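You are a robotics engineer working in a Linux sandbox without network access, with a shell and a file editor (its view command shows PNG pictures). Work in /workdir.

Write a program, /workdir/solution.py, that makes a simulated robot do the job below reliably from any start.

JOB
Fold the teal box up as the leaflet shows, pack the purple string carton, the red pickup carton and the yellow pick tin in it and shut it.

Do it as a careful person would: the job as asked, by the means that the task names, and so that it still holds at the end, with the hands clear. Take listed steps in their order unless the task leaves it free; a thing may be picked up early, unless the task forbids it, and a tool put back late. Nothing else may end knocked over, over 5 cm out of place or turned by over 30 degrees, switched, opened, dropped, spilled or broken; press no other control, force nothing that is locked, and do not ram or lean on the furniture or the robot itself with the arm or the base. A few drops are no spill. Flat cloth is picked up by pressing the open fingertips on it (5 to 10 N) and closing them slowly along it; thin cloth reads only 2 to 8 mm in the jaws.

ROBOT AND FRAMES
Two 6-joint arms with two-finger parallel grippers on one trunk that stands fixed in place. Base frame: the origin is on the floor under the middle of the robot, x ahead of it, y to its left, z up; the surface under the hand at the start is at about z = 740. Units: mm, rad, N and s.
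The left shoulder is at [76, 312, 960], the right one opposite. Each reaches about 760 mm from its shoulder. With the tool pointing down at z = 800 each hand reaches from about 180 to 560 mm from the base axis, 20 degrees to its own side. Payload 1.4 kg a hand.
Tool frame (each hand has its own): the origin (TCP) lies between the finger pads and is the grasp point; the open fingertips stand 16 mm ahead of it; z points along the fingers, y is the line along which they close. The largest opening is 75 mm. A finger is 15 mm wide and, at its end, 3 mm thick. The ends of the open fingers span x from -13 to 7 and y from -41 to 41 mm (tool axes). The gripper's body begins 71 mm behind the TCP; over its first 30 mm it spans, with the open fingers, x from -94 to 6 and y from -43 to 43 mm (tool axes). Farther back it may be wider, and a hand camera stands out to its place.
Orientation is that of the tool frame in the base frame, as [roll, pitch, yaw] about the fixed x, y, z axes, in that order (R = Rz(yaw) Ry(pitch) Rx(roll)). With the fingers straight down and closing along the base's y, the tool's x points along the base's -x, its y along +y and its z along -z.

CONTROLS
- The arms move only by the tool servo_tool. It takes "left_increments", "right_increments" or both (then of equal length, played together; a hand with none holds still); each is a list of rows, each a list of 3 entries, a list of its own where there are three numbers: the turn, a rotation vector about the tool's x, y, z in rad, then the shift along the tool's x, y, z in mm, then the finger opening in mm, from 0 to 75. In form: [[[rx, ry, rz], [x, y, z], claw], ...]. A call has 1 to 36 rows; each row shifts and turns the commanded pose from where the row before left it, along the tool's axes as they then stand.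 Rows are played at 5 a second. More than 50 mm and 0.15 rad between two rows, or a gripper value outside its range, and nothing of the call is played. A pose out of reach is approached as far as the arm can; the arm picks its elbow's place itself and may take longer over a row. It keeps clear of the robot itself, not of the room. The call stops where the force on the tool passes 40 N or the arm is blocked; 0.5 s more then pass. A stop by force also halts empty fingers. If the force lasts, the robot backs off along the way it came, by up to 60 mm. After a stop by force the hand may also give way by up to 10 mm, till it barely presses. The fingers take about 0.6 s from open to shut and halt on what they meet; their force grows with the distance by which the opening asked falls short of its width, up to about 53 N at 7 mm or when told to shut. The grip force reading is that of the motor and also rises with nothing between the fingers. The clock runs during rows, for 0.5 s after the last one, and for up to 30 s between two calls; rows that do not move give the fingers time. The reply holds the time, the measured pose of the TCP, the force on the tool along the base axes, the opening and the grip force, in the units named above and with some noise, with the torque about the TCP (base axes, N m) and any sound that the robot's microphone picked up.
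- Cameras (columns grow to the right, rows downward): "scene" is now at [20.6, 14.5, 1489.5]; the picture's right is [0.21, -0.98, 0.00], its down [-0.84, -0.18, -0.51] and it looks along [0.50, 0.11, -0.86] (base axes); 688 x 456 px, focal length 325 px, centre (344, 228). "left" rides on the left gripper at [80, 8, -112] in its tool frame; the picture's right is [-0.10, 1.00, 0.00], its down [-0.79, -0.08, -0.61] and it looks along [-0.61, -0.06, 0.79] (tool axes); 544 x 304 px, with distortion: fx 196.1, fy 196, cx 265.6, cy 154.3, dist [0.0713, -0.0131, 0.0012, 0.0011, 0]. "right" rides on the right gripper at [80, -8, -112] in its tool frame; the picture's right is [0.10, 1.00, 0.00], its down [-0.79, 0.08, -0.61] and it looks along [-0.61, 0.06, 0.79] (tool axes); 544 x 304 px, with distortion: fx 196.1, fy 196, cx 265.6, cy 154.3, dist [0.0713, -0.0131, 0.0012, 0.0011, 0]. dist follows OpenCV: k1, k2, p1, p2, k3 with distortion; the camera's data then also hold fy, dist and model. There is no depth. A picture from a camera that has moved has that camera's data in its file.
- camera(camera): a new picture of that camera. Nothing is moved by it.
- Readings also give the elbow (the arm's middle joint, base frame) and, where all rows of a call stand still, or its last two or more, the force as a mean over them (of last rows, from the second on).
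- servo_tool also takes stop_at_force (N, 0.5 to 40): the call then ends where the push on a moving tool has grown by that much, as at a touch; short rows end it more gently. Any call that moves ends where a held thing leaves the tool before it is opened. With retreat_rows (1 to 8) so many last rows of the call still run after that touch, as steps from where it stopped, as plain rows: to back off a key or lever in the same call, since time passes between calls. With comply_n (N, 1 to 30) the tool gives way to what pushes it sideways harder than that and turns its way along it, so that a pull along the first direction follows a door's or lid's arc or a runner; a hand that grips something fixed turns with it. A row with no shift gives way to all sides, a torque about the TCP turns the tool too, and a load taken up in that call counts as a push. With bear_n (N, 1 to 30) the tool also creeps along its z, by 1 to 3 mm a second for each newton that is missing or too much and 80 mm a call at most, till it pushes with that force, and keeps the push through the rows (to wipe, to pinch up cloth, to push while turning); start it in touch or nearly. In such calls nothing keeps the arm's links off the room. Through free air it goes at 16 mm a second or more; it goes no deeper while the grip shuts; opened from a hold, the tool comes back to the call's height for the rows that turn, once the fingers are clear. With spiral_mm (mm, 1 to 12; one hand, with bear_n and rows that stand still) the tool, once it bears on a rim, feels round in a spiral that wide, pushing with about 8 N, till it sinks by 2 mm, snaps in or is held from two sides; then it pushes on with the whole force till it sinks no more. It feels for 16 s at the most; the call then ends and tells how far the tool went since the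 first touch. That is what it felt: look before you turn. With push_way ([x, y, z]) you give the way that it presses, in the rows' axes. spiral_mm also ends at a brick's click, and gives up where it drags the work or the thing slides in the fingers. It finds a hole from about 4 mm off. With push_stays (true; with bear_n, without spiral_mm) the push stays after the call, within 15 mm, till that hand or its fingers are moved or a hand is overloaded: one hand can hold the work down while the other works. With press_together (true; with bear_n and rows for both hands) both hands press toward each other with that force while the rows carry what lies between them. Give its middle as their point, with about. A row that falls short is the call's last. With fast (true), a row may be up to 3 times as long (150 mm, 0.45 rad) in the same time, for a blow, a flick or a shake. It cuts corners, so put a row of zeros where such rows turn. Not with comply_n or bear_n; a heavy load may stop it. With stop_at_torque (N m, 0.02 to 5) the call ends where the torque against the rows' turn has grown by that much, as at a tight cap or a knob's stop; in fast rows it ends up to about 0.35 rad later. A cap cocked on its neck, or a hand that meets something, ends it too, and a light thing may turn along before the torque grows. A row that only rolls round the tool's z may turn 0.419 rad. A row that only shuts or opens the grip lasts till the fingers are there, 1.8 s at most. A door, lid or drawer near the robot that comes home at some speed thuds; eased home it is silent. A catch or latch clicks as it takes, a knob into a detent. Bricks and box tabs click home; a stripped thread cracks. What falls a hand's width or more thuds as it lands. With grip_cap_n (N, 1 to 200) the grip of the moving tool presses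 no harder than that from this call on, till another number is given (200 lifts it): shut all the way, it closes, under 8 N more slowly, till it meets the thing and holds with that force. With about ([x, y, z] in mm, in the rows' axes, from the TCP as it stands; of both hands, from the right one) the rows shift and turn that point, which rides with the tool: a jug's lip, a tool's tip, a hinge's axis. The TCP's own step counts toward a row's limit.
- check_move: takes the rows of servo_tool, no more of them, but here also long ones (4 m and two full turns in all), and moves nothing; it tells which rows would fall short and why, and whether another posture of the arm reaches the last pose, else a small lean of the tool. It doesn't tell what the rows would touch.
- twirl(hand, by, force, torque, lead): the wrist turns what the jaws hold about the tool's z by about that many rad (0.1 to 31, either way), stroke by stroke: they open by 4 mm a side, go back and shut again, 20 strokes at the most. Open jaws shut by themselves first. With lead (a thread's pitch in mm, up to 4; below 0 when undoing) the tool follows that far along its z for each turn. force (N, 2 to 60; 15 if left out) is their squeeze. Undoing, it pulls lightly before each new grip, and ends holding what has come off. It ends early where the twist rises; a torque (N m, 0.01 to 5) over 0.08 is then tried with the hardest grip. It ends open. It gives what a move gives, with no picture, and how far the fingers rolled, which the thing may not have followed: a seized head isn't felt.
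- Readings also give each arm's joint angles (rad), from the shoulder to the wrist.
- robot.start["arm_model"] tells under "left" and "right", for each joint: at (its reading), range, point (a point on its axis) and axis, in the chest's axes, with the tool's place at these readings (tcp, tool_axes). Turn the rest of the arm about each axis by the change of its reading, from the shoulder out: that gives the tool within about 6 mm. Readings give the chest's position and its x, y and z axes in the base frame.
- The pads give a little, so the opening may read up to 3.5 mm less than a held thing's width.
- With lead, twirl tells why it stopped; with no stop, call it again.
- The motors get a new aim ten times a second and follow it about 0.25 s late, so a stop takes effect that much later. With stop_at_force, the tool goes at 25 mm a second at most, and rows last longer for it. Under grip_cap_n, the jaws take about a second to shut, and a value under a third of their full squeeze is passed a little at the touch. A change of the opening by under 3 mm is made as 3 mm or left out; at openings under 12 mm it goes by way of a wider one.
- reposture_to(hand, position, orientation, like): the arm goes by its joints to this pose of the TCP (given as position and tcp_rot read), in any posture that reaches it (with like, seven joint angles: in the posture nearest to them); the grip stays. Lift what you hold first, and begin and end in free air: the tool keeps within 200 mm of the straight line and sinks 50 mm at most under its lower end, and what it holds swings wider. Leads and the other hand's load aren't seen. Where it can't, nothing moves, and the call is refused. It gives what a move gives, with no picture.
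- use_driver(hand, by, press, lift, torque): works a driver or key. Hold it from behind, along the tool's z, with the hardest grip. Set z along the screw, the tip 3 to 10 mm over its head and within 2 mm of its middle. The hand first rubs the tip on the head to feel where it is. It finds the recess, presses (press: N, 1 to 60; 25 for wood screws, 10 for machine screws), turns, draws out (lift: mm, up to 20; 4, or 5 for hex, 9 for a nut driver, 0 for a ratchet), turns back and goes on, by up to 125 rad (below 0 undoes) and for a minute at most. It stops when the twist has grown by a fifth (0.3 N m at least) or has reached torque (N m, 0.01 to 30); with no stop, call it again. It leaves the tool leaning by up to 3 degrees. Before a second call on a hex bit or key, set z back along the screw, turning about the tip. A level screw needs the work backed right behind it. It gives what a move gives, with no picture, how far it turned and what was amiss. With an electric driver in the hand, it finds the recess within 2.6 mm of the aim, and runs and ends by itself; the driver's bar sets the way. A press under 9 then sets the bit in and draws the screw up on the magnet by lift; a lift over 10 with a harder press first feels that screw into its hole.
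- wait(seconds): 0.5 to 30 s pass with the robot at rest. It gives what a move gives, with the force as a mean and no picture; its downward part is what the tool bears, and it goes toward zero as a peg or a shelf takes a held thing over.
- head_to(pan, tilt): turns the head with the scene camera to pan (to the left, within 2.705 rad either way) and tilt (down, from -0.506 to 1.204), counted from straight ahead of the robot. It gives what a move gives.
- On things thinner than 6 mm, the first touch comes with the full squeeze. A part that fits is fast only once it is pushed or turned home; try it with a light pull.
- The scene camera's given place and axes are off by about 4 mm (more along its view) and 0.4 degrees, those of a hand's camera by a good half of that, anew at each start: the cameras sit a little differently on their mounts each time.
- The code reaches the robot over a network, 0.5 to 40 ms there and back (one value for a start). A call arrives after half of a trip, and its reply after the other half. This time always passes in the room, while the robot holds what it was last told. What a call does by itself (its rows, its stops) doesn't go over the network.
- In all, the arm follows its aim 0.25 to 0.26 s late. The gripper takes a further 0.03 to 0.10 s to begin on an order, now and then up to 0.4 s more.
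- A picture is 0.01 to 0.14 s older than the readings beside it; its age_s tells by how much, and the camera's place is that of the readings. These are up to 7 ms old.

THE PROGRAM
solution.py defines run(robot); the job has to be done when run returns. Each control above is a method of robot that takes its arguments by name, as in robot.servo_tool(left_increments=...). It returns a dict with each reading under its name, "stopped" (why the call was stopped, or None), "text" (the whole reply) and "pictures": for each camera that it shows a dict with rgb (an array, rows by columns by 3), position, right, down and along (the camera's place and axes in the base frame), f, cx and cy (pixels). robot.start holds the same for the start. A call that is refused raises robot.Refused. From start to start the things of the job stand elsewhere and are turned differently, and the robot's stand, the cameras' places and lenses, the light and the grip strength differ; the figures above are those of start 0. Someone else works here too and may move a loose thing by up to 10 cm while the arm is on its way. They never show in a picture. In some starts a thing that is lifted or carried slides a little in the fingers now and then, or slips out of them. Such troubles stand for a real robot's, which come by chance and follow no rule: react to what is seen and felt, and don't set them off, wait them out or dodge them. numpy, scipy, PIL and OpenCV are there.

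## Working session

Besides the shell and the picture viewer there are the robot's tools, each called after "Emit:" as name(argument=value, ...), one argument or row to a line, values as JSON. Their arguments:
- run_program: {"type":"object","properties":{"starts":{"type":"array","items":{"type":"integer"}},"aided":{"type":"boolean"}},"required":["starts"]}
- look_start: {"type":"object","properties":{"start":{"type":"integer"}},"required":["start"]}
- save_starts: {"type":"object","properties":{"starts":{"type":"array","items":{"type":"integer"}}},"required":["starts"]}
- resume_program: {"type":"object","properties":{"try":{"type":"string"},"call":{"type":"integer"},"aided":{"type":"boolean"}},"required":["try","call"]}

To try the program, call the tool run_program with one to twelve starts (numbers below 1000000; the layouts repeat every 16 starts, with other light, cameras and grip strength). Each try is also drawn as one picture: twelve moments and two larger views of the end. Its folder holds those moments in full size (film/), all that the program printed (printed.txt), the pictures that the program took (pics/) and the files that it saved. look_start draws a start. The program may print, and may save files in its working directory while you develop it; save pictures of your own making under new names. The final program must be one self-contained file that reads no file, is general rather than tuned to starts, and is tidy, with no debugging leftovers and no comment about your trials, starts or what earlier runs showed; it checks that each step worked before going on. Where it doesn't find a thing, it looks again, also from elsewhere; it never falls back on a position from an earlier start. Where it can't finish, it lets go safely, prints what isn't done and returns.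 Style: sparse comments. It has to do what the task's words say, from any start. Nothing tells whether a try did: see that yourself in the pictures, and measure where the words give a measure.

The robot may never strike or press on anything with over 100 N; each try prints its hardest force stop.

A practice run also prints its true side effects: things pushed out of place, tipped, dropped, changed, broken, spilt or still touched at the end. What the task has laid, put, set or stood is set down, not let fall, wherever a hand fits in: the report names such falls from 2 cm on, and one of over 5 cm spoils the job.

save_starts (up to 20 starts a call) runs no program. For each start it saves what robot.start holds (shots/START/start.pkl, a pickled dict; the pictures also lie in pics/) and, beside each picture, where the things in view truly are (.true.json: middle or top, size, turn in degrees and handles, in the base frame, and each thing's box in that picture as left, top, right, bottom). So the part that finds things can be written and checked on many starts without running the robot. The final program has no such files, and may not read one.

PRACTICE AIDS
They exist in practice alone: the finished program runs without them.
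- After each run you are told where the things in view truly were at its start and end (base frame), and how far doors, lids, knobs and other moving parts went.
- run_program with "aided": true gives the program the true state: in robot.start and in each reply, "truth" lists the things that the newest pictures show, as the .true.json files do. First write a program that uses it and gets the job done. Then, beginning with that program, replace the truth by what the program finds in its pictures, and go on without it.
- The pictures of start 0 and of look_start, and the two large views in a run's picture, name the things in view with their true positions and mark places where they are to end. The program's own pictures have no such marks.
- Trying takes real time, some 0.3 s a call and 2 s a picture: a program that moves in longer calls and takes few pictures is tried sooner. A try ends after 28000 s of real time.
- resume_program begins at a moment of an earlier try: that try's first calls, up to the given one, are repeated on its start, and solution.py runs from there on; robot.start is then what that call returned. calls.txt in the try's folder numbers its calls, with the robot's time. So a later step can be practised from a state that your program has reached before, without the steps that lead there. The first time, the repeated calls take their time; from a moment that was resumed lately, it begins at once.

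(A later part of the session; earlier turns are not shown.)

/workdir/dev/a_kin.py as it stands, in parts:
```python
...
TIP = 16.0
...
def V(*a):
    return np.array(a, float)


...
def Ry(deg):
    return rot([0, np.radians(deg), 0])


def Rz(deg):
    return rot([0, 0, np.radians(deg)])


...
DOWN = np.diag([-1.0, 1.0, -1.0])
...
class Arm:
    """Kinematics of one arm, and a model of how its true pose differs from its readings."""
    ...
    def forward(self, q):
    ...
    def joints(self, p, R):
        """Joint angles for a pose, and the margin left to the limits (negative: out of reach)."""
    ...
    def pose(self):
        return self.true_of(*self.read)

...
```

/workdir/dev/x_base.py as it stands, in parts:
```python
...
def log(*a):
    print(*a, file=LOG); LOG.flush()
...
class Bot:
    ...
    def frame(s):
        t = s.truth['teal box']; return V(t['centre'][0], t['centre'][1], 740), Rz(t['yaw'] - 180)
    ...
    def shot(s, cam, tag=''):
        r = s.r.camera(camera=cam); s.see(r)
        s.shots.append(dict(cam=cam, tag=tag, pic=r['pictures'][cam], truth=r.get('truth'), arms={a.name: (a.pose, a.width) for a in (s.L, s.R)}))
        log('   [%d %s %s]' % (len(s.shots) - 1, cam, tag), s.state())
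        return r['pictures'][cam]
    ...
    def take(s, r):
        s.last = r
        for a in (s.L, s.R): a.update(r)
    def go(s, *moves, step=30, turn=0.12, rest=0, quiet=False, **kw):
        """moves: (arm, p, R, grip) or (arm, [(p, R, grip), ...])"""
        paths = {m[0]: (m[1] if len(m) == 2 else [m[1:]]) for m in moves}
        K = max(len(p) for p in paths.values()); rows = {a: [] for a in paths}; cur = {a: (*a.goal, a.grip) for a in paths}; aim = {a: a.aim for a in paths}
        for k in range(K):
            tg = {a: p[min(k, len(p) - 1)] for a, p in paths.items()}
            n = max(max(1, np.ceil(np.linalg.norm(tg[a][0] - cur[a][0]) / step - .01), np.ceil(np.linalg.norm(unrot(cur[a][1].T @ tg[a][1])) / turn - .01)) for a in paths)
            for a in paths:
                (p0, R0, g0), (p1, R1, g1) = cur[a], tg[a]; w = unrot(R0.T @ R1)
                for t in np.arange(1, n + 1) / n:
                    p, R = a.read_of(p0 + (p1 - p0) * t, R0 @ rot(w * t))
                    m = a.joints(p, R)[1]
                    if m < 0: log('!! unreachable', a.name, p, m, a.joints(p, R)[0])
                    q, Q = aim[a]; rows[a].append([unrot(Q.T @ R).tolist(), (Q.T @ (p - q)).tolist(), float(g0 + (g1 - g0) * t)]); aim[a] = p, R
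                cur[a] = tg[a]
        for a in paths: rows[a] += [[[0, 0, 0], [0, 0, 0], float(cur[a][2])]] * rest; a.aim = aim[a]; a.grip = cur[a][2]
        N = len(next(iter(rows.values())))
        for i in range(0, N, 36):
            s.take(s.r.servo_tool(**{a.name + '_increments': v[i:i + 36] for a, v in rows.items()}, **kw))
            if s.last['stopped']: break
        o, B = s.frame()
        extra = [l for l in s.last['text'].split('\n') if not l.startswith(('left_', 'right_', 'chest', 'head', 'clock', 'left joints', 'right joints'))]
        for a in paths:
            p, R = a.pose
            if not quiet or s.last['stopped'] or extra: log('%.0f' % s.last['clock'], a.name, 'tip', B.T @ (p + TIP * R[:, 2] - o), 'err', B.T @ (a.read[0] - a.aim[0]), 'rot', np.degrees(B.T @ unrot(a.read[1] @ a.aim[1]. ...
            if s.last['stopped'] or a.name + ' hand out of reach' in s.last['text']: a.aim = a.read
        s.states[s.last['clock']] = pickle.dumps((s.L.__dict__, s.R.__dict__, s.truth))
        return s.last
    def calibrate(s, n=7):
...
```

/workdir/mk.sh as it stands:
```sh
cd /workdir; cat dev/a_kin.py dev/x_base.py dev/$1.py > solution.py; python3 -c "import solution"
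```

Emit:
resume_program(
  try="006_start12",
  call=43,
  aided=true,
)

```text
start 12: the program ran to its end; ended at 121 s after 29 calls; force stops 0; side effects: order box is still touched; picture: runs/008_start12/film.png
truly, at the start (base frame, mm): teal box middle [385.0, -103.0, 741.0], turned 175.0 degrees; purple string carton middle [433.0, 239.0, 750.0], turned 83.0 degrees; teal box inside top [384.0, -105.0, 743.0], turned 175.0 degrees; red pickup carton middle [308.0, 204.0, 753.0], turned 78.0 degrees; yellow pick tin middle [551.0, 213.0, 749.0], turned -179.0 degrees; teal box right side middle [257.0, -93.0, 741.0], turned to 0.0 degrees (shut 90.0, open 0.0); teal box right back ear middle [248.0, -210.0, 741.0], turned to 0.0 degrees (shut 90.0, open 0.0); teal box back wall middle [375.0, -221.0, 741.0], turned to -0.0 degrees (shut 90.0, open 0.0); teal box right front ear middle [266.0, 24.0, 741.0], turned to -0.0 degrees (shut 90.0, open 0.0); teal box front wall middle [394.0, 15.0, 741.0], turned to -0.0 degrees (shut 90.0, open 0.0); teal box inner wall middle [399.0, 74.0, 741.0], turned to -0.0 degrees (shut 90.0, open 0.0); teal box wall top middle [397.0, 45.0, 741.0], turned to -0.0 degrees (shut 90.0, open 0.0); teal box left side middle [512.0, -113.0, 741.0], turned to 0.0 degrees (shut 90.0, open 0.0); teal box left back ear middle [503.0, -230.0, 741.0], turned to 0.0 degrees (shut 90.0, open 0.0); teal box right lid wing middle [248.0, -328.0, 741.0], turned to 0.0 degrees (shut 90.0, open 0.0); teal box lid middle [366.0, -334.0, 741.0], turned to 0.0 degrees (shut 90.0, open 0.0)
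truly, at the end (base frame, mm): teal box middle [385.0, -104.0, 741.0], turned 175.0 degrees; teal box inside top [385.0, -105.0, 743.0], turned 175.0 degrees; red pickup carton middle [308.0, 204.0, 753.0], turned 78.0 degrees; teal box front wall middle [395.0, 14.0, 741.0], turned to 0.0 degrees (shut 90.0, open 0.0); teal box right back ear middle [248.0, -211.0, 742.0], turned to 0.1 degrees (shut 90.0, open 0.0); teal box right side middle [257.0, -93.0, 741.0], turned to 0.0 degrees (shut 90.0, open 0.0); teal box wall top middle [397.0, 44.0, 742.0], turned to -0.0 degrees (shut 90.0, open 0.0); teal box back wall middle [376.0, -222.0, 741.0], turned to 0.0 degrees (shut 90.0, open 0.0); teal box inner wall middle [399.0, 73.0, 742.0], turned to -0.0 degrees (shut 90.0, open 0.0); teal box left side middle [513.0, -114.0, 742.0], turned to 0.0 degrees (shut 90.0, open 0.0); teal box left front ear middle [522.0, 3.0, 742.0], turned to 0.0 degrees (shut 90.0, open 0.0); teal box right front ear middle [267.0, 24.0, 742.0], turned to 0.1 degrees (shut 90.0, open 0.0); teal box right lid wing middle [249.0, -328.0, 741.0], turned to -0.0 degrees (shut 90.0, open 0.0); teal box lid middle [367.0, -334.0, 741.0], turned to -0.0 degrees (shut 90.0, open 0.0); teal box left back ear middle [503.0, -231.0, 742.0], turned to 0.0 degrees (shut 90.0, open 0.0); teal box lid flap middle [358.0, -442.0, 741.0], turned to 0.0 degrees (shut 90.0, open 0.0)
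truly, parts that move: teal box right side turns from 90 (shut) to 0 (open) degrees: 0 at the start, -0.3 to 0.1 on the way, 0 at the end; teal box right back ear turns from 90 (shut) to 0 (open) degrees: 0 at the start, 0 to 0.1 on the way, 0.1 at the end; teal box back wall turns from 90 (shut) to 0 (open) degrees: -0 at the start, -0 to -0 on the way, 0 at the end; teal box right front ear turns from 90 (shut) to 0 (open) degrees: -0 at the start, -0 to 0.1 on the way, 0.1 at the end; teal box front wall turns from 90 (shut) to 0 (open) degrees: -0 at the start, -0 to -0 on the way, 0 at the end; teal box inner wall turns from 90 (shut) to 0 (open) degrees: -0 at the start, -0 to -0 on the way, -0 at the end; teal box wall top turns from 90 (shut) to 0 (open) degrees: -0 at the start, -0 to -0 on the way, -0 at the end; teal box left side turns from 90 (shut) to 0 (open) degrees: 0 at the start, 0 to 0 on the way, 0 at the end
```

```bash
cd /workdir; d=$(ls -d runs/* | tail -1); cat $d/log.txt
```

```text
78 right tip [-129.6  -67.5    4.7] err [0.6 2.4 1.6] rot [ 0.3  0.1 -0.5] F [1.6 1.3 1. ] w 70.0  
80 right tip [-117.5  -69.7    3.2] err [-2.3  0.3  0.1] rot [ 0.1  0.3 -0.4] F [-1.6 -1.1  1.1] w 70.0  
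82 right tip [-114.6  -70.    16.8] err [-2.2  0.  -2.8] rot [-0.   0.5 -0.2] F [-0.2 -0.1 -2.5] w 70.0  
   [0 right at 20]  box [385.0, -103.0, 741.0] 175.0 tilt 0
85 right tip [-113.9  -68.4    6.8] err [0.6 1.5 7.9] rot [ 0.4  0.2 -0.1] F [-1.7 -0.9  8.7] w 70.0  
   [1 right released]  box [385.0, -103.0, 742.0] 175.0 tilt 0
   [2 right at 45]  box [385.0, -103.0, 741.0] 175.0 tilt 0
   [3 right released]  box [385.0, -103.0, 742.0] 175.0 tilt 0
92 right tip [-88.5 -70.9  39.3] err [-6.  -0.9 -4.2] rot [-0.1  0.3 -0.2] F [-1.1  0.4  0.3] w 70.0  ['right hand out of reach, approached as far as the arm can: row 8 (row 8: the arm would meet the other arm; short by 5.0 mm and 0.0 rad)']
   [4 right at 70]  box [385.0, -103.0, 741.0] 175.0 tilt 0
93 right tip [-88.5 -70.8  39.4] err [26.5 -1.1 40.2] rot [-0.3  0.3 -0.2] F [-0.9  0.1  0.1] w 70.0  ['right hand out of reach, approached as far as the arm can: row 1 (row 1: the arm would meet the other arm; short by 8.0 mm and 0.0 rad)']
   [5 right released]  box [385.0, -103.0, 741.0] 175.0 tilt 0
95 right tip [-87.5 -70.3  40.6] err [-19.4  -0.3  -5.9] rot [ 0.2 -0.1  0.2] F [-1.   0.6 -1. ] w 70.0  ['right hand out of reach, approached as far as the arm can: row 8 (row 8: the arm would meet the other arm; short by 10.0 mm and 0.0 rad)']
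   [6 right at 90]  box [385.0, -103.0, 741.0] 175.0 tilt 0
96 right tip [-87.4 -70.3  40.6] err [27.6 -0.6 41.4] rot [-0.  -0.1  0.2] F [-1.4  0.7 -1.8] w 70.0  ['right hand out of reach, approached as far as the arm can: row 1 (row 1: the arm would meet the other arm; short by 20.0 mm and 0.0 rad)']
   [7 right released]  box [385.0, -103.0, 741.0] 175.0 tilt 0
98 right tip [-90.1 -69.4  39.3] err [-43.1   0.6  -2.3] rot [-0.   0.3  0.1] F [-3.2 -0.6 -2.9] w 70.0  ['right hand out of reach, approached as far as the arm can: row 6 (row 6: the arm would meet the other arm; short by 8.0 mm and 0.0 rad)']
   [8 right at 120]  box [385.0, -103.0, 741.0] 175.0 tilt 0
98 right tip [-90.  -69.3  39.2] err [25.1  0.5 40. ] rot [-0.4  0.3 -0. ] F [-0.7  0.4 -2.3] w 70.0  ['right hand out of reach, approached as far as the arm can: row 1 (row 1: the arm would meet the other arm; short by 21.0 mm and 0.0 rad)']
   [9 right released]  box [385.0, -103.0, 741.0] 175.0 tilt 0
100 right tip [-88.6 -69.3  41. ] err [-57.4   0.5  14.2] rot [ 0.4 -0.2  0.1] F [-0.4  0.4 -1. ] w 70.0  ['right hand out of reach, approached as far as the arm can: row 6 (row 6: the arm would meet the other arm; short by 16.0 mm and 0.0 rad)']
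   [10 right at 150]  box [385.0, -103.0, 741.0] 175.0 tilt 0
101 right tip [-88.5 -69.3  41. ] err [26.5  0.4 41.8] rot [-0.  -0.2  0.1] F [ 1.5  0.5 -1. ] w 70.0  ['right hand out of reach, approached as far as the arm can: row 1 (row 1: the arm would meet the other arm; short by 29.0 mm and 0.0 rad)']
   [11 right released]  box [385.0, -103.0, 741.0] 175.0 tilt 0
   [12 right later]  box [385.0, -104.0, 741.0] 175.0 tilt 0
   [13 scene ]  box [385.0, -104.0, 741.0] 175.0 tilt 0
```

```bash
cd /workdir; cat > dev/e5.py <<'EOF'
RESUME = '006_start12'
def main(b, robot):
    o, B = b.frame(); L, R = b.L, b.R
    def at(x, y, z, Q, w=0, f=0):
        Q = B @ Q; return (o + B @ V(x, y, z) - Q @ V(0, f * w / 2, TIP), Q, w)
    H = Rz(-70) @ Ry(-50) @ DOWN
    b.go((L, [at(20, 50, 30, H), at(0, 75, 30, H), at(0, 75, -20, H)]), rest=2)
    for sgn, tilt, z0 in ((1, 5, -5), (-1, -5, -4)):
        Q = Ry(tilt) @ Rz(90) @ DOWN
        f = 1 if Q[0, 1] * sgn > 0 else -1
        b.go((R, [at(sgn * 165, -70, 100, Q, 70, f), at(sgn * 165, -70, z0, Q, 70, f)]), rest=2)
        b.go((R, [at(sgn * 143, -70, z0, Q, 70, f)]), rest=2, step=5); b.shot('right', 'pushed')
        def arc(a, r): return at(sgn * (101.5 + r * np.cos(np.radians(a)) + 1.6 * np.sin(np.radians(a))), -70, 1.6 + r * np.sin(np.radians(a)) - 1.6 * np.cos(np.radians(a)), Q, 70, f)
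        for top in (25, 45, 70, 90, 120, 150) if sgn > 0 else (25, 90):
            b.go((R, [arc(a, 42) for a in np.linspace(0 if top < 30 else 15, top, 8)]), rest=2); b.shot('right', 'at %d' % top)
            b.go((R, [arc(a, 42 if a > 30 else 50) for a in np.linspace(top, 5, 8)]), rest=2, quiet=True); b.shot('right', 'released')
            if b.truth['teal box %s side' % ('left' if sgn > 0 else 'right')]['now'] < 1 and top > 30: break
        b.go((R, *at(sgn * 165, -70, 120, Q, 70, f)), quiet=True)
    robot.wait(seconds=20); b.shot('right', 'later'); b.shot('scene')
EOF
sh mk.sh e5
```

```text
(no output)
```

Emit:
resume_program(
  try="006_start12",
  call=43,
  aided=true,
)

```text
start 12: the program ran to its end; ended at 132 s after 28 calls; force stops 0; side effects: order box is still touched; picture: runs/009_start12/film.png
truly, at the start (base frame, mm): teal box middle [385.0, -103.0, 741.0], turned 175.0 degrees; purple string carton middle [433.0, 239.0, 750.0], turned 83.0 degrees; teal box inside top [384.0, -105.0, 743.0], turned 175.0 degrees; red pickup carton middle [308.0, 204.0, 753.0], turned 78.0 degrees; yellow pick tin middle [551.0, 213.0, 749.0], turned -179.0 degrees; teal box right side middle [257.0, -93.0, 741.0], turned to 0.0 degrees (shut 90.0, open 0.0); teal box right back ear middle [248.0, -210.0, 741.0], turned to 0.0 degrees (shut 90.0, open 0.0); teal box back wall middle [375.0, -221.0, 741.0], turned to -0.0 degrees (shut 90.0, open 0.0); teal box right front ear middle [266.0, 24.0, 741.0], turned to -0.0 degrees (shut 90.0, open 0.0); teal box front wall middle [394.0, 15.0, 741.0], turned to -0.0 degrees (shut 90.0, open 0.0); teal box inner wall middle [399.0, 74.0, 741.0], turned to -0.0 degrees (shut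 90.0, open 0.0); teal box wall top middle [397.0, 45.0, 741.0], turned to -0.0 degrees (shut 90.0, open 0.0); teal box left side middle [512.0, -113.0, 741.0], turned to 0.0 degrees (shut 90.0, open 0.0); teal box left back ear middle [503.0, -230.0, 741.0], turned to 0.0 degrees (shut 90.0, open 0.0); teal box right lid wing middle [248.0, -328.0, 741.0], turned to 0.0 degrees (shut 90.0, open 0.0); teal box lid middle [366.0, -334.0, 741.0], turned to 0.0 degrees (shut 90.0, open 0.0)
truly, at the end (base frame, mm): teal box middle [387.0, -105.0, 741.0], turned 176.0 degrees; purple string carton middle [433.0, 239.0, 750.0], turned 83.0 degrees; teal box inside top [387.0, -107.0, 743.0], turned 176.0 degrees; red pickup carton middle [308.0, 204.0, 753.0], turned 78.0 degrees; yellow pick tin middle [551.0, 213.0, 749.0], turned -179.0 degrees; teal box front wall middle [396.0, 13.0, 741.0], turned to 0.0 degrees (shut 90.0, open 0.0); teal box wall top middle [398.0, 43.0, 742.0], turned to -0.0 degrees (shut 90.0, open 0.0); teal box inner wall middle [400.0, 72.0, 742.0], turned to -0.0 degrees (shut 90.0, open 0.0); teal box left front ear middle [523.0, 3.0, 742.0], turned to -0.0 degrees (shut 90.0, open 0.0); teal box left side middle [515.0, -115.0, 742.0], turned to 0.8 degrees (shut 90.0, open 0.0); teal box right back ear middle [250.0, -212.0, 742.0], turned to 0.0 degrees (shut 90.0, open 0.0); teal box right front ear middle [268.0, 22.0, 742.0], turned to 0.0 degrees (shut 90.0, open 0.0); teal box right side middle [259.0, -95.0, 742.0], turned to 0.9 degrees (shut 90.0, open 0.0); teal box back wall middle [378.0, -223.0, 741.0], turned to 0.0 degrees (shut 90.0, open 0.0); teal box right lid wing middle [252.0, -330.0, 741.0], turned to -0.0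 degrees (shut 90.0, open 0.0); teal box left back ear middle [506.0, -232.0, 742.0], turned to 0.0 degrees (shut 90.0, open 0.0)
truly, parts that move: teal box right side turns from 90 (shut) to 0 (open) degrees: 0 at the start, 0 to 0.9 on the way, 0.9 at the end; teal box right back ear turns from 90 (shut) to 0 (open) degrees: 0 at the start, 0 to 0 on the way, 0 at the end; teal box back wall turns from 90 (shut) to 0 (open) degrees: -0 at the start, -0 to -0 on the way, 0 at the end; teal box right front ear turns from 90 (shut) to 0 (open) degrees: -0 at the start, -0 to -0 on the way, 0 at the end; teal box front wall turns from 90 (shut) to 0 (open) degrees: -0 at the start, -0 to -0 on the way, 0 at the end; teal box inner wall turns from 90 (shut) to 0 (open) degrees: -0 at the start, -0 to -0 on the way, -0 at the end; teal box wall top turns from 90 (shut) to 0 (open) degrees: -0 at the start, -0 to -0 on the way, -0 at the end; teal box left side turns from 90 (shut) to 0 (open) degrees: 0 at the start, 0 to 1.4 on the way, 0.8 at the end
```

```bash
cd /workdir; d=$(ls -d runs/* | tail -1); cut -c1-250 $d/log.txt
```

```text
77 left tip [17.6 61.3  6.3] err [ 17.  -12.6  25.6] rot [-3.2 -4.8 -0.3] F [-3.9  2.8  7.6] w 0.0  
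81 right tip [133.  -69.1   4.6] err [2.9 1.  6.6] rot [ 0.1 -0.2 -0.2] F [1.3 0.2 3. ] w 70.0  
83 right tip [120.5 -68.6   3.3] err [11.9  1.6  5.6] rot [ 0.2 -2.4  0.2] F [5.3 1.1 0.5] w 70.0  
   [0 right pushed]  box [385.0, -104.0, 741.0] 175.0 tilt 0
86 right tip [107.5 -72.1  17.8] err [ 2.2 -2.8 -3. ] rot [-0.7 -0.2  0.2] F [ 2.2  1.3 -1.7] w 70.0  
   [1 right at 25] ls=1 box [385.0, -104.0, 741.0] 175.0 tilt 0
   [2 right released] ls=1 box [385.0, -104.0, 741.0] 175.0 tilt 0
91 right tip [ 98.9 -72.2  30.6] err [ 1.6 -3.  -2.6] rot [-0.7 -0.   0.2] F [ 3.2  1.8 -0.4] w 70.0  
   [3 right at 45] ls=1 box [385.0, -104.0, 741.0] 175.0 tilt 0
   [4 right released] ls=1 box [385.0, -104.0, 741.0] 175.0 tilt 0
98 right tip [-129.4  -66.7    1.7] err [1.  2.1 2.6] rot [0.4 0.4 0.2] F [1.1 0.1 1.8] w 70.0  
100 right tip [-116.7  -69.1    2.4] err [-8.  -0.2  3.3] rot [-0.   1.6  0.1] F [-4.4  0.2  4.7] w 70.0  
   [5 right pushed] ls=1 box [386.0, -104.0, 741.0] 175.0 tilt 0
103 right tip [-109.5  -66.9   19.4] err [-2.9  2.  -1.7] rot [0.7 0.7 0.1] F [ 0.8  0.6 -1.5] w 70.0  
   [6 right at 25] ls=1 rs=1 box [387.0, -105.0, 741.0] 176.0 tilt 0
   [7 right released] ls=1 rs=1 box [387.0, -105.0, 741.0] 176.0 tilt 0
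108 right tip [-72.8 -65.6  47.6] err [-1.2  1.3  1. ] rot [ 0.2 -0.  -0. ] F [-2.3 -1.3 -0.6] w 70.0  
   [8 right at 90] ls=1 rs=1 box [387.0, -105.0, 741.0] 176.0 tilt 0
   [9 right released] ls=1 rs=1 box [387.0, -105.0, 741.0] 176.0 tilt 0
   [10 right later] ls=1 rs=1 box [387.0, -105.0, 741.0] 176.0 tilt 0
   [11 scene ] ls=1 rs=1 box [387.0, -105.0, 741.0] 176.0 tilt 0
```

```bash
cd /workdir
cat >> dev/x_base.py <<'EOF'

def at(x, y, z, Q, w=0, f=0):
    o, B = FR; Q = B @ Q; return (o + B @ V(x, y, z) - Q @ V(0, f * w / 2, TIP), Q, w)
def setframe(b):
    global FR
    FR = b.frame()
def prep(b, robot):
    o, B = b.frame()
    b.go((b.R, V(280, -400, 950), DOWN, 0), (b.L, V(280, 400, 950), DOWN, 0), quiet=True)
    b.take(robot.head_to(pan=np.arctan2(o[1], o[0]), tilt=1.05))
    b.calibrate(8); setframe(b)
EOF
cat > dev/e5.py <<'EOF'
RESUME = None
def main(b, robot):
    L, R = b.L, b.R
    prep(b, robot)
    H = Rz(-60) @ Ry(-50) @ DOWN
    b.go((L, [at(0, 60, 100, H), at(0, 60, 10, H)]), rest=2)
    b.go((L, [at(0, 60, -35, H)]), rest=2)
    sgn = -1
    for tilt, push in ((-20, 25), (-40, 15), (-40, 30), (-55, 30)):
        Q = Ry(tilt) @ Rz(90) @ DOWN
        f = 1 if Q[0, 1] * sgn > 0 else -1
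        b.go((R, [at(sgn * 168, -60, 60, Q, 70, f), at(sgn * 168, -60, -4, Q, 70, f)]), rest=2, quiet=True)
        b.go((R, [at(sgn * (155 - push), -60, -4, Q, 70, f)]), rest=2, step=5)
        for z in (4, 10, 20):
            b.go((R, [at(sgn * (155 - push), -60, z, Q, 70, f)]), rest=2, step=3); b.shot('right', 'lift %d' % z)
        if b.truth['teal box right side']['now'] > 8: break
    else: return
    def arc(a, r): return at(sgn * (101.5 + r * np.cos(np.radians(a)) + 1.6 * np.sin(np.radians(a))), -60, 1.6 + r * np.sin(np.radians(a)) - 1.6 * np.cos(np.radians(a)), Q, 70, f)
    for top in (60, 90, 120, 150):
        b.go((R, [arc(a, 42) for a in np.linspace(30, top, 8)]), rest=2); b.shot('right', 'at %d' % top)
        b.go((R, [arc(a, 42) for a in np.linspace(top, 15, 8)]), rest=2, quiet=True); b.shot('right', 'released')
    robot.wait(seconds=20); b.shot('right', 'later'); b.shot('scene')
EOF
sh mk.sh e5
```

```text
(no output)
```

Emit:
run_program(
  starts=[15],
  aided=true,
)

```text
start 15: the program ran to its end; ended at 99 s after 70 calls; force stops 3, the hardest at 44 N; side effects: none; picture: runs/010_start15/film.png
truly, at the start (base frame, mm): teal box middle [472.0, -116.0, 741.0], turned 174.0 degrees; purple string carton middle [491.0, 150.0, 750.0], turned 21.0 degrees; teal box inside top [472.0, -118.0, 743.0], turned 174.0 degrees; red pickup carton middle [362.0, 146.0, 753.0], turned -67.0 degrees; yellow pick tin middle [636.0, 211.0, 749.0], turned -49.0 degrees; teal box right side middle [344.0, -103.0, 741.0], turned to 0.0 degrees (shut 90.0, open 0.0); teal box right front ear middle [356.0, 14.0, 741.0], turned to -0.0 degrees (shut 90.0, open 0.0); teal box right back ear middle [333.0, -220.0, 741.0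], turned to 0.0 degrees (shut 90.0, open 0.0); teal box inner wall middle [489.0, 61.0, 741.0], turned to -0.0 degrees (shut 90.0, open 0.0); teal box front wall middle [483.0, 2.0, 741.0], turned to -0.0 degrees (shut 90.0, open 0.0); teal box back wall middle [460.0, -234.0, 741.0], turned to -0.0 degrees (shut 90.0, open 0.0); teal box wall top middle [486.0, 32.0, 741.0], turned to -0.0 degrees (shut 90.0, open 0.0); teal box right lid wing middle [332.0, -338.0, 741.0], turned to 0.0 degrees (shut 90.0, open 0.0); caddy middle [500.0, 390.0, 756.0], turned -90.0 degrees; teal box lid middle [449.0, -346.0, 741.0], turned to 0.0 degrees (shut 90.0, open 0.0); teal box left side middle [600.0, -128.0, 741.0], turned to 0.0 degrees (shut 90.0, open 0.0)
truly, at the end (base frame, mm): teal box middle [501.0, -119.0, 742.0], turned 174.0 degrees; purple string carton middle [491.0, 150.0, 750.0], turned 21.0 degrees; teal box inside top [500.0, -121.0, 743.0], turned 174.0 degrees; red pickup carton middle [362.0, 146.0, 753.0], turned -67.0 degrees; yellow pick tin middle [636.0, 211.0, 749.0], turned -49.0 degrees; teal box front wall middle [512.0, -1.0, 742.0], turned to -0.0 degrees (shut 90.0, open 0.0); teal box right back ear middle [361.0, -223.0, 742.0], turned to 0.1 degrees (shut 90.0, open 0.0); teal box wall top middle [515.0, 28.0, 742.0], turned to 0.0 degrees (shut 90.0, open 0.0); teal box right side middle [373.0, -106.0, 742.0], turned to -0.0 degrees (shut 90.0, open 0.0); teal box right front ear middle [385.0, 11.0, 742.0], turned to 0.1 degrees (shut 90.0, open 0.0); teal box inner wall middle [518.0, 58.0, 742.0], turned to -0.0 degrees (shut 90.0, open 0.0); teal box left front ear middle [640.0, -15.0, 742.0], turned to 0.0 degrees (shut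 90.0, open 0.0); teal box back wall middle [489.0, -237.0, 742.0], turned to -0.0 degrees (shut 90.0, open 0.0); teal box left side middle [628.0, -132.0, 742.0], turned to 0.0 degrees (shut 90.0, open 0.0); teal box lid middle [477.0, -349.0, 742.0], turned to 0.0 degrees (shut 90.0, open 0.0); teal box left back ear middle [616.0, -249.0, 742.0], turned to 0.0 degrees (shut 90.0, open 0.0)
truly, parts that move: teal box right side turns from 90 (shut) to 0 (open) degrees: 0 at the start, 0 to 0 on the way, -0 at the end; teal box right front ear turns from 90 (shut) to 0 (open) degrees: -0 at the start, -0 to 0.1 on the way, 0.1 at the end; teal box right back ear turns from 90 (shut) to 0 (open) degrees: 0 at the start, 0 to 0.1 on the way, 0.1 at the end; teal box inner wall turns from 90 (shut) to 0 (open) degrees: -0 at the start, -0 to -0 on the way, -0 at the end; teal box front wall turns from 90 (shut) to 0 (open) degrees: -0 at the start, -0 to -0 on the way, -0 at the end; teal box back wall turns from 90 (shut) to 0 (open) degrees: -0 at the start, -0 to -0 on the way, -0 at the end; teal box wall top turns from 90 (shut) to 0 (open) degrees: -0 at the start, -0 to -0 on the way, 0 at the end; teal box right lid wing turns from 90 (shut) to 0 (open) degrees: 0 at the start, 0 to 0 on the way, 0 at the end
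```

```bash
cd /workdir; d=$(ls -d runs/* | tail -1); sed -n '/^PAR/,$p' $d/log.txt | tail -n +2 | cut -c1-250
```

```text
56 left tip [ 4.3 58.3 13.9] err [ 4.1 -1.7  4. ] rot [ 0.1 -0.4  0.6] F [-1.4 -0.4  0.8] w 0.0  
57 left tip [ 5.1 56.9  9.9] err [ 4.7 -2.2 45.3] rot [-0.2 -0.8  0.6] F [ 2.6 -1.5 -0.4] w 0.0 stopped in row 2 (left hand): the force on the tool passed its limit at 40 N (the readings are from after the stop); the commanded pose is now the measure
62 right tip [-129.4  -60.6   11.9] err [ 5.6 -0.4  3.7] rot [-0.1 -0.7 -0.3] F [-0.5 -0.2  6. ] w 69.8  ['stops so far: 1, the hardest at 40 N']
65 right tip [-125.1  -61.3    7.8] err [-26.9  -1.7   1.1] rot [-0.3  6.   0.5] F [-9.9  2.1 13.2] w 70.4  ['stops so far: 1, the hardest at 40 N']
66 right tip [-125.   -61.2    8.1] err [-26.8  -1.7  -6.5] rot [-0.3  6.   0.5] F [-7.8  2.1  6.2] w 70.2  ['stops so far: 1, the hardest at 40 N']
   [16 right lift 4]  box [472.0, -116.0, 741.0] 174.0 tilt 0
68 right tip [-100.5  -60.2   15.8] err [-3.2 -0.3 -5.9] rot [ 0.2  1.  -0.2] F [-0.2  0.9 -0.5] w 70.0  ['stops so far: 1, the hardest at 40 N']
   [17 right lift 10]  box [484.0, -117.0, 742.0] 174.0 tilt 0
70 right tip [-108.6  -60.4   26.8] err [ 0.5 -0.2 -5.1] rot [0.2 0.1 0. ] F [ 0.5  0.4 -2.5] w 70.0  ['stops so far: 1, the hardest at 40 N']
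   [18 right lift 20]  box [484.0, -117.0, 742.0] 174.0 tilt 0
72 right tip [-148.9  -60.8   22.5] err [ 4.3 -0.3  3.8] rot [-0.2 -0.6 -0.2] F [-2.1 -1.3  8.1] w 69.8  ['stops so far: 1, the hardest at 40 N']
74 right tip [-148.8  -61.    20.7] err [-23.   -1.2   3.1] rot [-3.5  3.   3.3] F [-1.6  0.4  1.3] w 70.0 stopped in row 8 (right hand): the force on the tool passed its limit at 43 N (the readings are from after the stop); the commanded pose is now
76 right tip [-123.5  -58.6   26.4] err [ 1.6  1.7 -0.3] rot [ 0.5 -0.6 -0.1] F [-1.4 -0.3  1.6] w 70.0  ['stops so far: 2, the hardest at 43 N']
   [19 right lift 4]  box [484.0, -117.0, 742.0] 174.0 tilt 0
78 right tip [-123.5  -58.5   30.2] err [ 1.7  1.7 -2.4] rot [ 0.5 -0.5 -0.1] F [-0.2  0.5 -2. ] w 70.0  ['stops so far: 2, the hardest at 43 N']
   [20 right lift 10]  box [484.0, -117.0, 742.0] 174.0 tilt 0
80 right tip [-123.4  -59.    40.3] err [ 1.7  1.2 -2.4] rot [ 0.5 -0.5 -0.1] F [-0.1 -0.5 -2.2] w 70.0  ['stops so far: 2, the hardest at 43 N']
   [21 right lift 20]  box [484.0, -117.0, 742.0] 174.0 tilt 0
81 right tip [-148.1  -56.9   22.5] err [5.  3.4 3.7] rot [ 0.9 -0.7 -0.2] F [-2.1  0.3  6.3] w 69.8  ['stops so far: 2, the hardest at 43 N']
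84 right tip [-145.9  -54.3   20.6] err [-35.    4.8   3.4] rot [-2.3  3.9  3.5] F [-1.2  0.6  2.4] w 70.0 stopped in row 8 (right hand): the force on the tool passed its limit at 44 N (the readings are from after the stop); the commanded pose is now
87 right tip [-109.1  -60.7   26.9] err [ 1.  -0.4  0.2] rot [ 0.2 -0.9 -0.3] F [-0.3  0.7  1.4] w 70.0  ['stops so far: 3, the hardest at 44 N']
   [22 right lift 4]  box [485.0, -118.0, 742.0] 175.0 tilt 0
88 right tip [-111.9  -58.6   30.3] err [ 0.3 -1.1 -2.3] rot [ 0.1 -0.8 -0.4] F [-0.3 -0.  -1.5] w 70.0  ['stops so far: 3, the hardest at 44 N']
   [23 right lift 10]  box [485.0, -118.0, 742.0] 175.0 tilt 0
90 right tip [-112.3  -59.1   40.2] err [-0.1 -1.6 -2.4] rot [ 0.1 -0.8 -0.4] F [ 0.1  0.2 -1.7] w 70.0  ['stops so far: 3, the hardest at 44 N']
   [24 right lift 20]  box [485.0, -118.0, 742.0] 175.0 tilt 0
92 right tip [-160.   -56.1   39.6] err [ 2.1  0.5 14.7] rot [ 0.1 -0.6 -0.2] F [1.  0.2 1.4] w 70.0  ["right hand out of reach, approached as far as the arm can: row 6 (row 6: the arm would meet the robot's body; short by 14.0 mm and 0.0 rad)", 'sto
94 right tip [-118.6  -58.4   29.8] err [ 0.5 -0.8  4.7] rot [ 0.1 -1.7 -0.5] F [-2.4  0.2  3.6] w 70.0  ['stops so far: 3, the hardest at 44 N']
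96 right tip [-119.5  -58.8   32. ] err [-0.5 -1.4 -0.8] rot [-0.3 -0.8 -0.2] F [-0.7  0.2 -1.6] w 70.0  ['stops so far: 3, the hardest at 44 N']
   [25 right lift 4]  box [501.0, -119.0, 742.0] 174.0 tilt 0
97 right tip [-135.5  -62.4   37.3] err [-1.4 -2.2 -1.5] rot [-0.6 -0.6 -0.2] F [ 0.8  0.9 -2.1] w 70.0  ['stops so far: 3, the hardest at 44 N']
   [26 right lift 10]  box [501.0, -119.0, 742.0] 174.0 tilt 0
99 right tip [-134.2  -61.    47.2] err [-0.1 -0.9 -1.6] rot [-0.3 -0.6 -0.3] F [ 0.5  0.5 -1.7] w 70.0  ['stops so far: 3, the hardest at 44 N']
   [27 right lift 20]  box [501.0, -119.0, 742.0] 174.0 tilt 0
```

```bash
cd /workdir/dev; cat > kp.py <<'EOF'
import pickle,sys,glob
from a_kin import *
np.set_printoptions(suppress=True,precision=2,linewidth=200)
A=[];y=[];DQ=[]
for run in('006_start12','009_start12','010_start15','008_start12'):
    S=pickle.load(open(f'/workdir/runs/{run}/states.pkl','rb'))
    for t,s in S.items():
        for d in pickle.loads(s)[:2]:
            a=Arm.__new__(Arm); a.__dict__=d
            if a.aim is a.read or np.allclose(a.aim[0],a.read[0]): continue
            q=a.joints(*a.read)[0]; dq=a.joints(*a.aim)[0]-q
            if np.linalg.norm(a.aim[0]-a.read[0])>40: continue
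            p,R,P,X=a.forward(q); J=np.vstack([np.cross(X,(p-P)/1000).T,X.T])
            M=-np.linalg.inv(J.T)[:3]*dq; A.append(M); y.append(a.force)
            if np.linalg.norm(a.aim[0]-a.read[0])<6: DQ.append(dq)
A=np.vstack(A);y=np.concatenate(y)
s=least_squares(lambda k:A@k-y,np.ones(6)*10,loss='cauchy'); print(s.x,np.median(abs(s.fun)),np.median(abs(y)),len(y))
print(np.degrees(np.percentile(np.abs(DQ),[50,90],axis=0)))
EOF
python3 kp.py
```

```text
[ 21.54  32.11   9.08  -4.55 -19.24  15.51] 0.6742365758169946 0.9 558
[[0.09 0.31 0.18 0.24 0.14 0.19]
 [0.24 0.65 0.55 0.88 0.6  0.37]]
```

```bash
cd /workdir/dev; cat > kp.py <<'EOF'
import pickle,sys,glob
from a_kin import *
np.set_printoptions(suppress=True,precision=1,linewidth=200)
A=[];y=[];seen=set();D=[]
for run in('006_start12','009_start12','010_start15'):
    S=pickle.load(open(f'/workdir/runs/{run}/states.pkl','rb'))
    for t,s in S.items():
        for d in pickle.loads(s)[:2]:
            a=Arm.__new__(Arm); a.__dict__=d
            e=np.linalg.norm(a.aim[0]-a.read[0]); key=(a.name,tuple(a.aim[0].round(1)))
            if e>40 or e<5.5 or key in seen: continue
            seen.add(key)
            q=a.joints(*a.read)[0]; dq=a.joints(*a.aim)[0]-q
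            p,R,P,X=a.forward(q); J=np.vstack([np.cross(X,(p-P)/1000).T,X.T])
            M=-np.linalg.inv(J.T)[:3]*dq; A.append(M); y.append(a.force); D.append(dq)
s=least_squares(lambda k:np.vstack(A)@k[[0,0,0,1,2,2]]-np.concatenate(y),np.ones(3)*10,loss='cauchy'); print(s.x)
for M,f,dq in zip(A,y,D): print(f,M@s.x[[0,0,0,1,2,2]],M@V(80,80,80,10,10,10),np.degrees(dq))
EOF
python3 kp.py
```

```text
[46.6 19.1 21.6]
[-2.3  3.3  3. ] [-3.2  2.9  2.4] [-5.8  5.8  3.4] [ 0.1  1.2 -0.3 -0.6 -0.1 -0.3]
[-3.4  2.6  4.2] [-3.1  2.9  3.7] [-6.3  6.2  5. ] [ 0.1  1.7 -0.1 -1.2 -0.1 -0.3]
[-3.6  2.4  6.5] [-3.4  3.2  5. ] [-7.4  7.2  6.7] [ 0.1  2.1 -0.1 -1.7 -0.1 -0.3]
[-3.6  3.1  7.6] [-4.7  1.6  1.8] [-3.9  1.8  7.4] [-0.1  2.   0.4  3.5  0.4 -0.1]
[1.3 0.1 3. ] [15.6  5.7  2.3] [24.1  8.6  2.6] [ 0.   0.   1.6 -1.4 -0.  -0.1]
[5.4 0.6 0.5] [5.3 1.5 0.1] [10.6  3.4  1.2] [ 0.1  0.2  1.1  1.  -0.9  0.3]
[-4.4  0.6  4.7] [-2.7  0.7  5.6] [-5.  -0.4  6.4] [-0.6  1.  -0.1 -1.9  1.1 -0.5]
[0.3 0.1 1. ] [ 2.2 -1.7  1.7] [ 3.3 -2.7  2.4] [-0.4  0.4  0.6 -0.4 -0.2  0. ]
[-2.5  1.7 -0.9] [-1.2  1.1  0.6] [-2.5  1.7  0.8] [-0.1  0.6  0.1 -0.1  0.3  0.3]
[-1.4 -0.3  0.8] [ 3.2 -3.   0.7] [ 5.3 -4.2  0.6] [-0.1  0.1  0.9 -0.6 -0.7 -0.3]
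[-0.5 -0.1  6. ] [2.5 0.1 1.6] [3.9 0.2 2.1] [ 0.5  0.3  0.6 -0.4 -0.6  0.3]
[-9.6  3.1 13.2] [-3.5  3.5 11.8] [-8.5  1.1 10.9] [-1.1  1.6 -0.4 -6.1  3.6 -1.3]
[-7.5  2.9  6.2] [-2.6  3.9  5.7] [-6.   2.8  3. ] [-1.1  0.1 -0.7 -4.4  3.6 -1.3]
[-0.1  0.9 -0.5] [ 1.1  0.9 -2.8] [ 2.2  1.5 -4.3] [ 0.1 -0.9 -0.1  0.3  0.8 -0.4]
[-2.2 -1.1  8.1] [ 2.  -0.6  2.5] [ 2.8 -1.   3.6] [ 0.5  0.5  0.4 -0.4 -0.4  0.6]
```

```bash
cd /workdir
sed -i "s/'left joints', 'right joints'))/'left joints', 'right joints', 'stops so far'))/; s/s.last\['stopped'\] or '', extra/(s.last['stopped'] or '')[:90], extra/" dev/x_base.py
cat > dev/e5.py <<'EOF'
RESUME = '006_start12'
def main(b, robot):
    setframe(b); L, R = b.L, b.R
    H = Rz(-70) @ Ry(-50) @ DOWN
    b.go((L, [at(20, 50, 30, H), at(-30, 75, 40, H)]), rest=2, quiet=True)
    b.go((L, [at(-30, 75, -15, H)]), rest=2, step=6)
    sgn = -1; Q = Ry(-16) @ Rz(90) @ DOWN; f = 1 if Q[0, 1] * sgn > 0 else -1
    b.go((R, [at(-170, -80, 100, Q, 70, f), at(-170, -80, -22, Q, 70, f), at(-150, -80, -22, Q, 70, f)]), rest=2)
    b.go((R, [at(-140, -80, -15, Q, 70, f), at(-135, -80, 0, Q, 70, f)]), rest=2, step=3);  b.shot('right', 'under')
    def arc(a, r=40): return at(sgn * (101.5 + r * np.cos(np.radians(a)) + 1.6 * np.sin(np.radians(a))), -80, 1.6 + r * np.sin(np.radians(a)) - 1.6 * np.cos(np.radians(a)), Q, 70, f)
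    for top in (25, 45, 70, 90, 120, 150):
        b.go((R, [arc(a) for a in np.linspace(10, top, 8)]), rest=2); b.shot('right', 'at %d' % top)
        b.go((R, [arc(a) for a in np.linspace(top, 0, 8)]), rest=2, quiet=True); b.shot('right', 'released')
    robot.wait(seconds=20); b.shot('right', 'later')
EOF
sh mk.sh e5
```

```text
(no output)
```

Emit:
resume_program(
  try="006_start12",
  call=43,
  aided=true,
)

```text
start 12: the program ran to its end; ended at 138 s after 31 calls; force stops 0; side effects: order box is still touched; picture: runs/011_start12/film.png
truly, at the start (base frame, mm): teal box middle [385.0, -103.0, 741.0], turned 175.0 degrees; purple string carton middle [433.0, 239.0, 750.0], turned 83.0 degrees; teal box inside top [384.0, -105.0, 743.0], turned 175.0 degrees; red pickup carton middle [308.0, 204.0, 753.0], turned 78.0 degrees; yellow pick tin middle [551.0, 213.0, 749.0], turned -179.0 degrees; teal box right side middle [257.0, -93.0, 741.0], turned to 0.0 degrees (shut 90.0, open 0.0); teal box right back ear middle [248.0, -210.0, 741.0], turned to 0.0 degrees (shut 90.0, open 0.0); teal box back wall middle [375.0, -221.0, 741.0], turned to -0.0 degrees (shut 90.0, open 0.0); teal box right front ear middle [266.0, 24.0, 741.0], turned to -0.0 degrees (shut 90.0, open 0.0); teal box front wall middle [394.0, 15.0, 741.0], turned to -0.0 degrees (shut 90.0, open 0.0); teal box inner wall middle [399.0, 74.0, 741.0], turned to -0.0 degrees (shut 90.0, open 0.0); teal box wall top middle [397.0, 45.0, 741.0], turned to -0.0 degrees (shut 90.0, open 0.0); teal box left side middle [512.0, -113.0, 741.0], turned to 0.0 degrees (shut 90.0, open 0.0); teal box left back ear middle [503.0, -230.0, 741.0], turned to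 0.0 degrees (shut 90.0, open 0.0); teal box right lid wing middle [248.0, -328.0, 741.0], turned to 0.0 degrees (shut 90.0, open 0.0); teal box lid middle [366.0, -334.0, 741.0], turned to 0.0 degrees (shut 90.0, open 0.0)
truly, at the end (base frame, mm): teal box middle [398.0, -103.0, 741.0], turned 179.0 degrees; purple string carton middle [433.0, 239.0, 750.0], turned 83.0 degrees; teal box inside top [398.0, -104.0, 743.0], turned 179.0 degrees; red pickup carton middle [308.0, 204.0, 753.0], turned 78.0 degrees; yellow pick tin middle [551.0, 213.0, 749.0], turned -179.0 degrees; teal box right back ear middle [269.0, -219.0, 742.0], turned to 0.1 degrees (shut 90.0, open 0.0); teal box front wall middle [399.0, 16.0, 742.0], turned to 0.2 degrees (shut 90.0, open 0.0); teal box right side middle [270.0, -101.0, 742.0], turned to 0.2 degrees (shut 90.0, open 0.0); teal box wall top middle [399.0, 46.0, 742.0], turned to -0.0 degrees (shut 90.0, open 0.0); teal box inner wall middle [400.0, 75.0, 742.0], turned to -0.0 degrees (shut 90.0, open 0.0); teal box right front ear middle [271.0, 16.0, 742.0], turned to -0.0 degrees (shut 90.0, open 0.0); teal box back wall middle [397.0, -221.0, 741.0], turned to 0.0 degrees (shut 90.0, open 0.0); teal box left front ear middle [527.0, 14.0, 742.0], turned to 0.0 degrees (shut 90.0, open 0.0); teal box right lid wing middle [278.0, -336.0, 742.0], turned to 0.0 degrees (shut 90.0, open 0.0); teal box left side middle [526.0, -104.0, 742.0], turned to 0.0 degrees (shut 90.0, open 0.0); teal box lid middle [396.0, -334.0, 741.0], turned to -0.0 degrees (shut 90.0, open 0.0)
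truly, parts that move: teal box right side turns from 90 (shut) to 0 (open) degrees: 0 at the start, 0 to 0.2 on the way, 0.2 at the end; teal box right back ear turns from 90 (shut) to 0 (open) degrees: 0 at the start, 0 to 0.2 on the way, 0.1 at the end; teal box back wall turns from 90 (shut) to 0 (open) degrees: -0 at the start, -0 to -0 on the way, 0 at the end; teal box right front ear turns from 90 (shut) to 0 (open) degrees: -0 at the start, -0 to -0 on the way, -0 at the end; teal box front wall turns from 90 (shut) to 0 (open) degrees: -0 at the start, -0 to 0.2 on the way, 0.2 at the end; teal box inner wall turns from 90 (shut) to 0 (open) degrees: -0 at the start, -0 to -0 on the way, -0 at the end; teal box wall top turns from 90 (shut) to 0 (open) degrees: -0 at the start, -0 to -0 on the way, -0 at the end; teal box left side turns from 90 (shut) to 0 (open) degrees: 0 at the start, 0 to 0 on the way, 0 at the end
```

```bash
cd /workdir; d=$(ls -d runs/* | tail -1); cut -c1-230 $d/log.txt
```

```text
79 left tip [-15.2  63.9   7. ] err [ 14.3 -10.1  21.3] rot [-2.9 -4.3 -0.2] F [-1.   0.4  5.6] w 0.0  
84 right tip [-118.2  -80.2   -6.3] err [-1.9 -0.1  6.1] rot [-0.4 -0.6  0.2] F [-4.6 -0.5  9.6] w 70.0  
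87 right tip [-102.3  -81.7    8.4] err [-0.9 -1.5 -1.2] rot [-0.5 -0.  -0.1] F [-0.2  0.9 -0.1] w 70.0  
   [0 right under]  box [398.0, -103.0, 741.0] 179.0 tilt 0
90 right tip [-124.   -74.5   23.9] err [-1.  -1.6 -2.8] rot [-0.5 -0.  -0.1] F [-0.1  0.1 -1.4] w 70.0  
   [1 right at 25]  box [398.0, -103.0, 741.0] 179.0 tilt 0
   [2 right released]  box [398.0, -103.0, 741.0] 179.0 tilt 0
95 right tip [-116.2  -74.5   36.1] err [-0.7 -1.2 -2.3] rot [-0.5 -0.  -0. ] F [-0.4  0.1 -1.2] w 70.0  
   [3 right at 45]  box [398.0, -103.0, 741.0] 179.0 tilt 0
   [4 right released]  box [398.0, -103.0, 741.0] 179.0 tilt 0
100 right tip [-102.1  -75.3   47.2] err [-0.7 -1.  -1.1] rot [-0.3 -0.  -0.1] F [-0.4  0.3 -2.1] w 70.0  
   [5 right at 70]  box [398.0, -103.0, 741.0] 179.0 tilt 0
   [6 right released]  box [398.0, -103.0, 741.0] 179.0 tilt 0
105 right tip [-87.6 -74.5  52.1] err [0.2 0.7 0.8] rot [ 0.2 -0.4 -0. ] F [-1.6 -0.6  0.2] w 70.0  
   [7 right at 90]  box [398.0, -103.0, 741.0] 179.0 tilt 0
   [8 right released]  box [398.0, -103.0, 741.0] 179.0 tilt 0
110 right tip [-68.8 -76.7  47. ] err [-1.1 -0.1  0.3] rot [ 0. -0.  0.] F [-2.  -1.4 -0.2] w 70.0  
   [9 right at 120]  box [398.0, -103.0, 741.0] 179.0 tilt 0
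   [10 right released]  box [398.0, -103.0, 741.0] 179.0 tilt 0
115 right tip [-54.  -78.2  33.3] err [-1.5 -0.6  0.7] rot [-0.1  0.1  0. ] F [-1.9 -0.4  1.7] w 70.0  
   [11 right at 150]  box [398.0, -103.0, 741.0] 179.0 tilt 0
   [12 right released]  box [398.0, -103.0, 741.0] 179.0 tilt 0
   [13 right later]  box [398.0, -103.0, 741.0] 179.0 tilt 0
```

```bash
cd /workdir; sed -n 32,40p runs/010_start15/calls.txt; cat >> dev/x_base.py <<'EOF'
def nudge(b, a, pose, n=2, mask=V(1, 1, 1), **kw):
    """reach a true pose, correcting for the joints' friction"""
    b.go((a, *pose), rest=1, quiet=True, **kw)
    for _ in range(n):
        p, R = a.pose; g, G = a.goal; e = (pose[0] + TIP * pose[1][:, 2] - p - TIP * R[:, 2]) * mask
        if np.linalg.norm(e) < .7: break
        b.go((a, g + e, G, pose[2]), rest=1, quiet=True)
def tipof(a, f):
    o, B = FR; p, R = a.pose; return B.T @ (p + R @ V(0, f * a.width / 2, TIP) - o)
def shift(b, a, d, g=None, **kw):
    p, R = a.goal; return b.go((a, p + FR[1] @ d, R, a.grip if g is None else g), **kw)
def land(b, a, f, step=1.5, n=12):
    z = [tipof(a, f)[2]]
    for k in range(n):
        shift(b, a, V(0, 0, -step), rest=1, quiet=True); z.append(tipof(a, f)[2])
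        log('    land', tipof(a, f), 'cmd err', FR[1].T @ (a.read[0] - a.aim[0]), 'F', FR[1].T @ a.force)
        if z[-1] < 2.5 and z[-2] - z[-1] < .4: break
EOF
cat > dev/e5.py <<'EOF'
RESUME = '010_start15'
def main(b, robot):
    setframe(b); L, R = b.L, b.R
    H = Rz(-60) @ Ry(-50) @ DOWN
    b.go((L, [at(0, 60, 100, H), at(0, 60, 10, H)]), rest=2, quiet=True)
    b.go((L, [at(0, 60, -20, H)]), rest=2, step=5)
    sgn = -1
    for tilt in (-30, -45, -20):
        setframe(b)
        Q = Ry(tilt) @ Rz(90) @ DOWN
        f = 1 if Q[0, 1] * sgn > 0 else -1
        b.go((R, [at(sgn * 168, -60, 60, Q, 70, f)]), quiet=True)
        nudge(b, R, at(sgn * 157, -60, 6, Q, 70, f))
        land(b, R, f); b.shot('right', 'down')
        for k in range(5):
            shift(b, R, -f * Q[:, 1] * 6, step=2, rest=1, quiet=True); log(tipof(R, f), FR[1].T @ R.force); b.shot('right', 'push')
        if b.truth['teal box right side']['now'] > 8: break
    else: return
    def arc(a, r): return at(sgn * (101.5 + r * np.cos(np.radians(a)) + 1.6 * np.sin(np.radians(a))), -60, 1.6 + r * np.sin(np.radians(a)) - 1.6 * np.cos(np.radians(a)), Q, 70, f)
    for top in (60, 90, 120, 150):
        b.go((R, [arc(a, 42) for a in np.linspace(30, top, 8)]), rest=2); b.shot('right', 'at %d' % top)
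        b.go((R, [arc(a, 42) for a in np.linspace(top, 15, 8)]), rest=2, quiet=True); b.shot('right', 'released')
    robot.wait(seconds=20); b.shot('right', 'later'); b.shot('scene')
EOF
sh mk.sh e5
```

```text
32 47.9 s servo_tool
33 47.9 s camera
34 51.2 s servo_tool
35 51.2 s camera
36 52.3 s servo_tool
37 56.5 s servo_tool
38 57.3 s servo_tool
39 62.5 s servo_tool
40 65.0 s servo_tool
```

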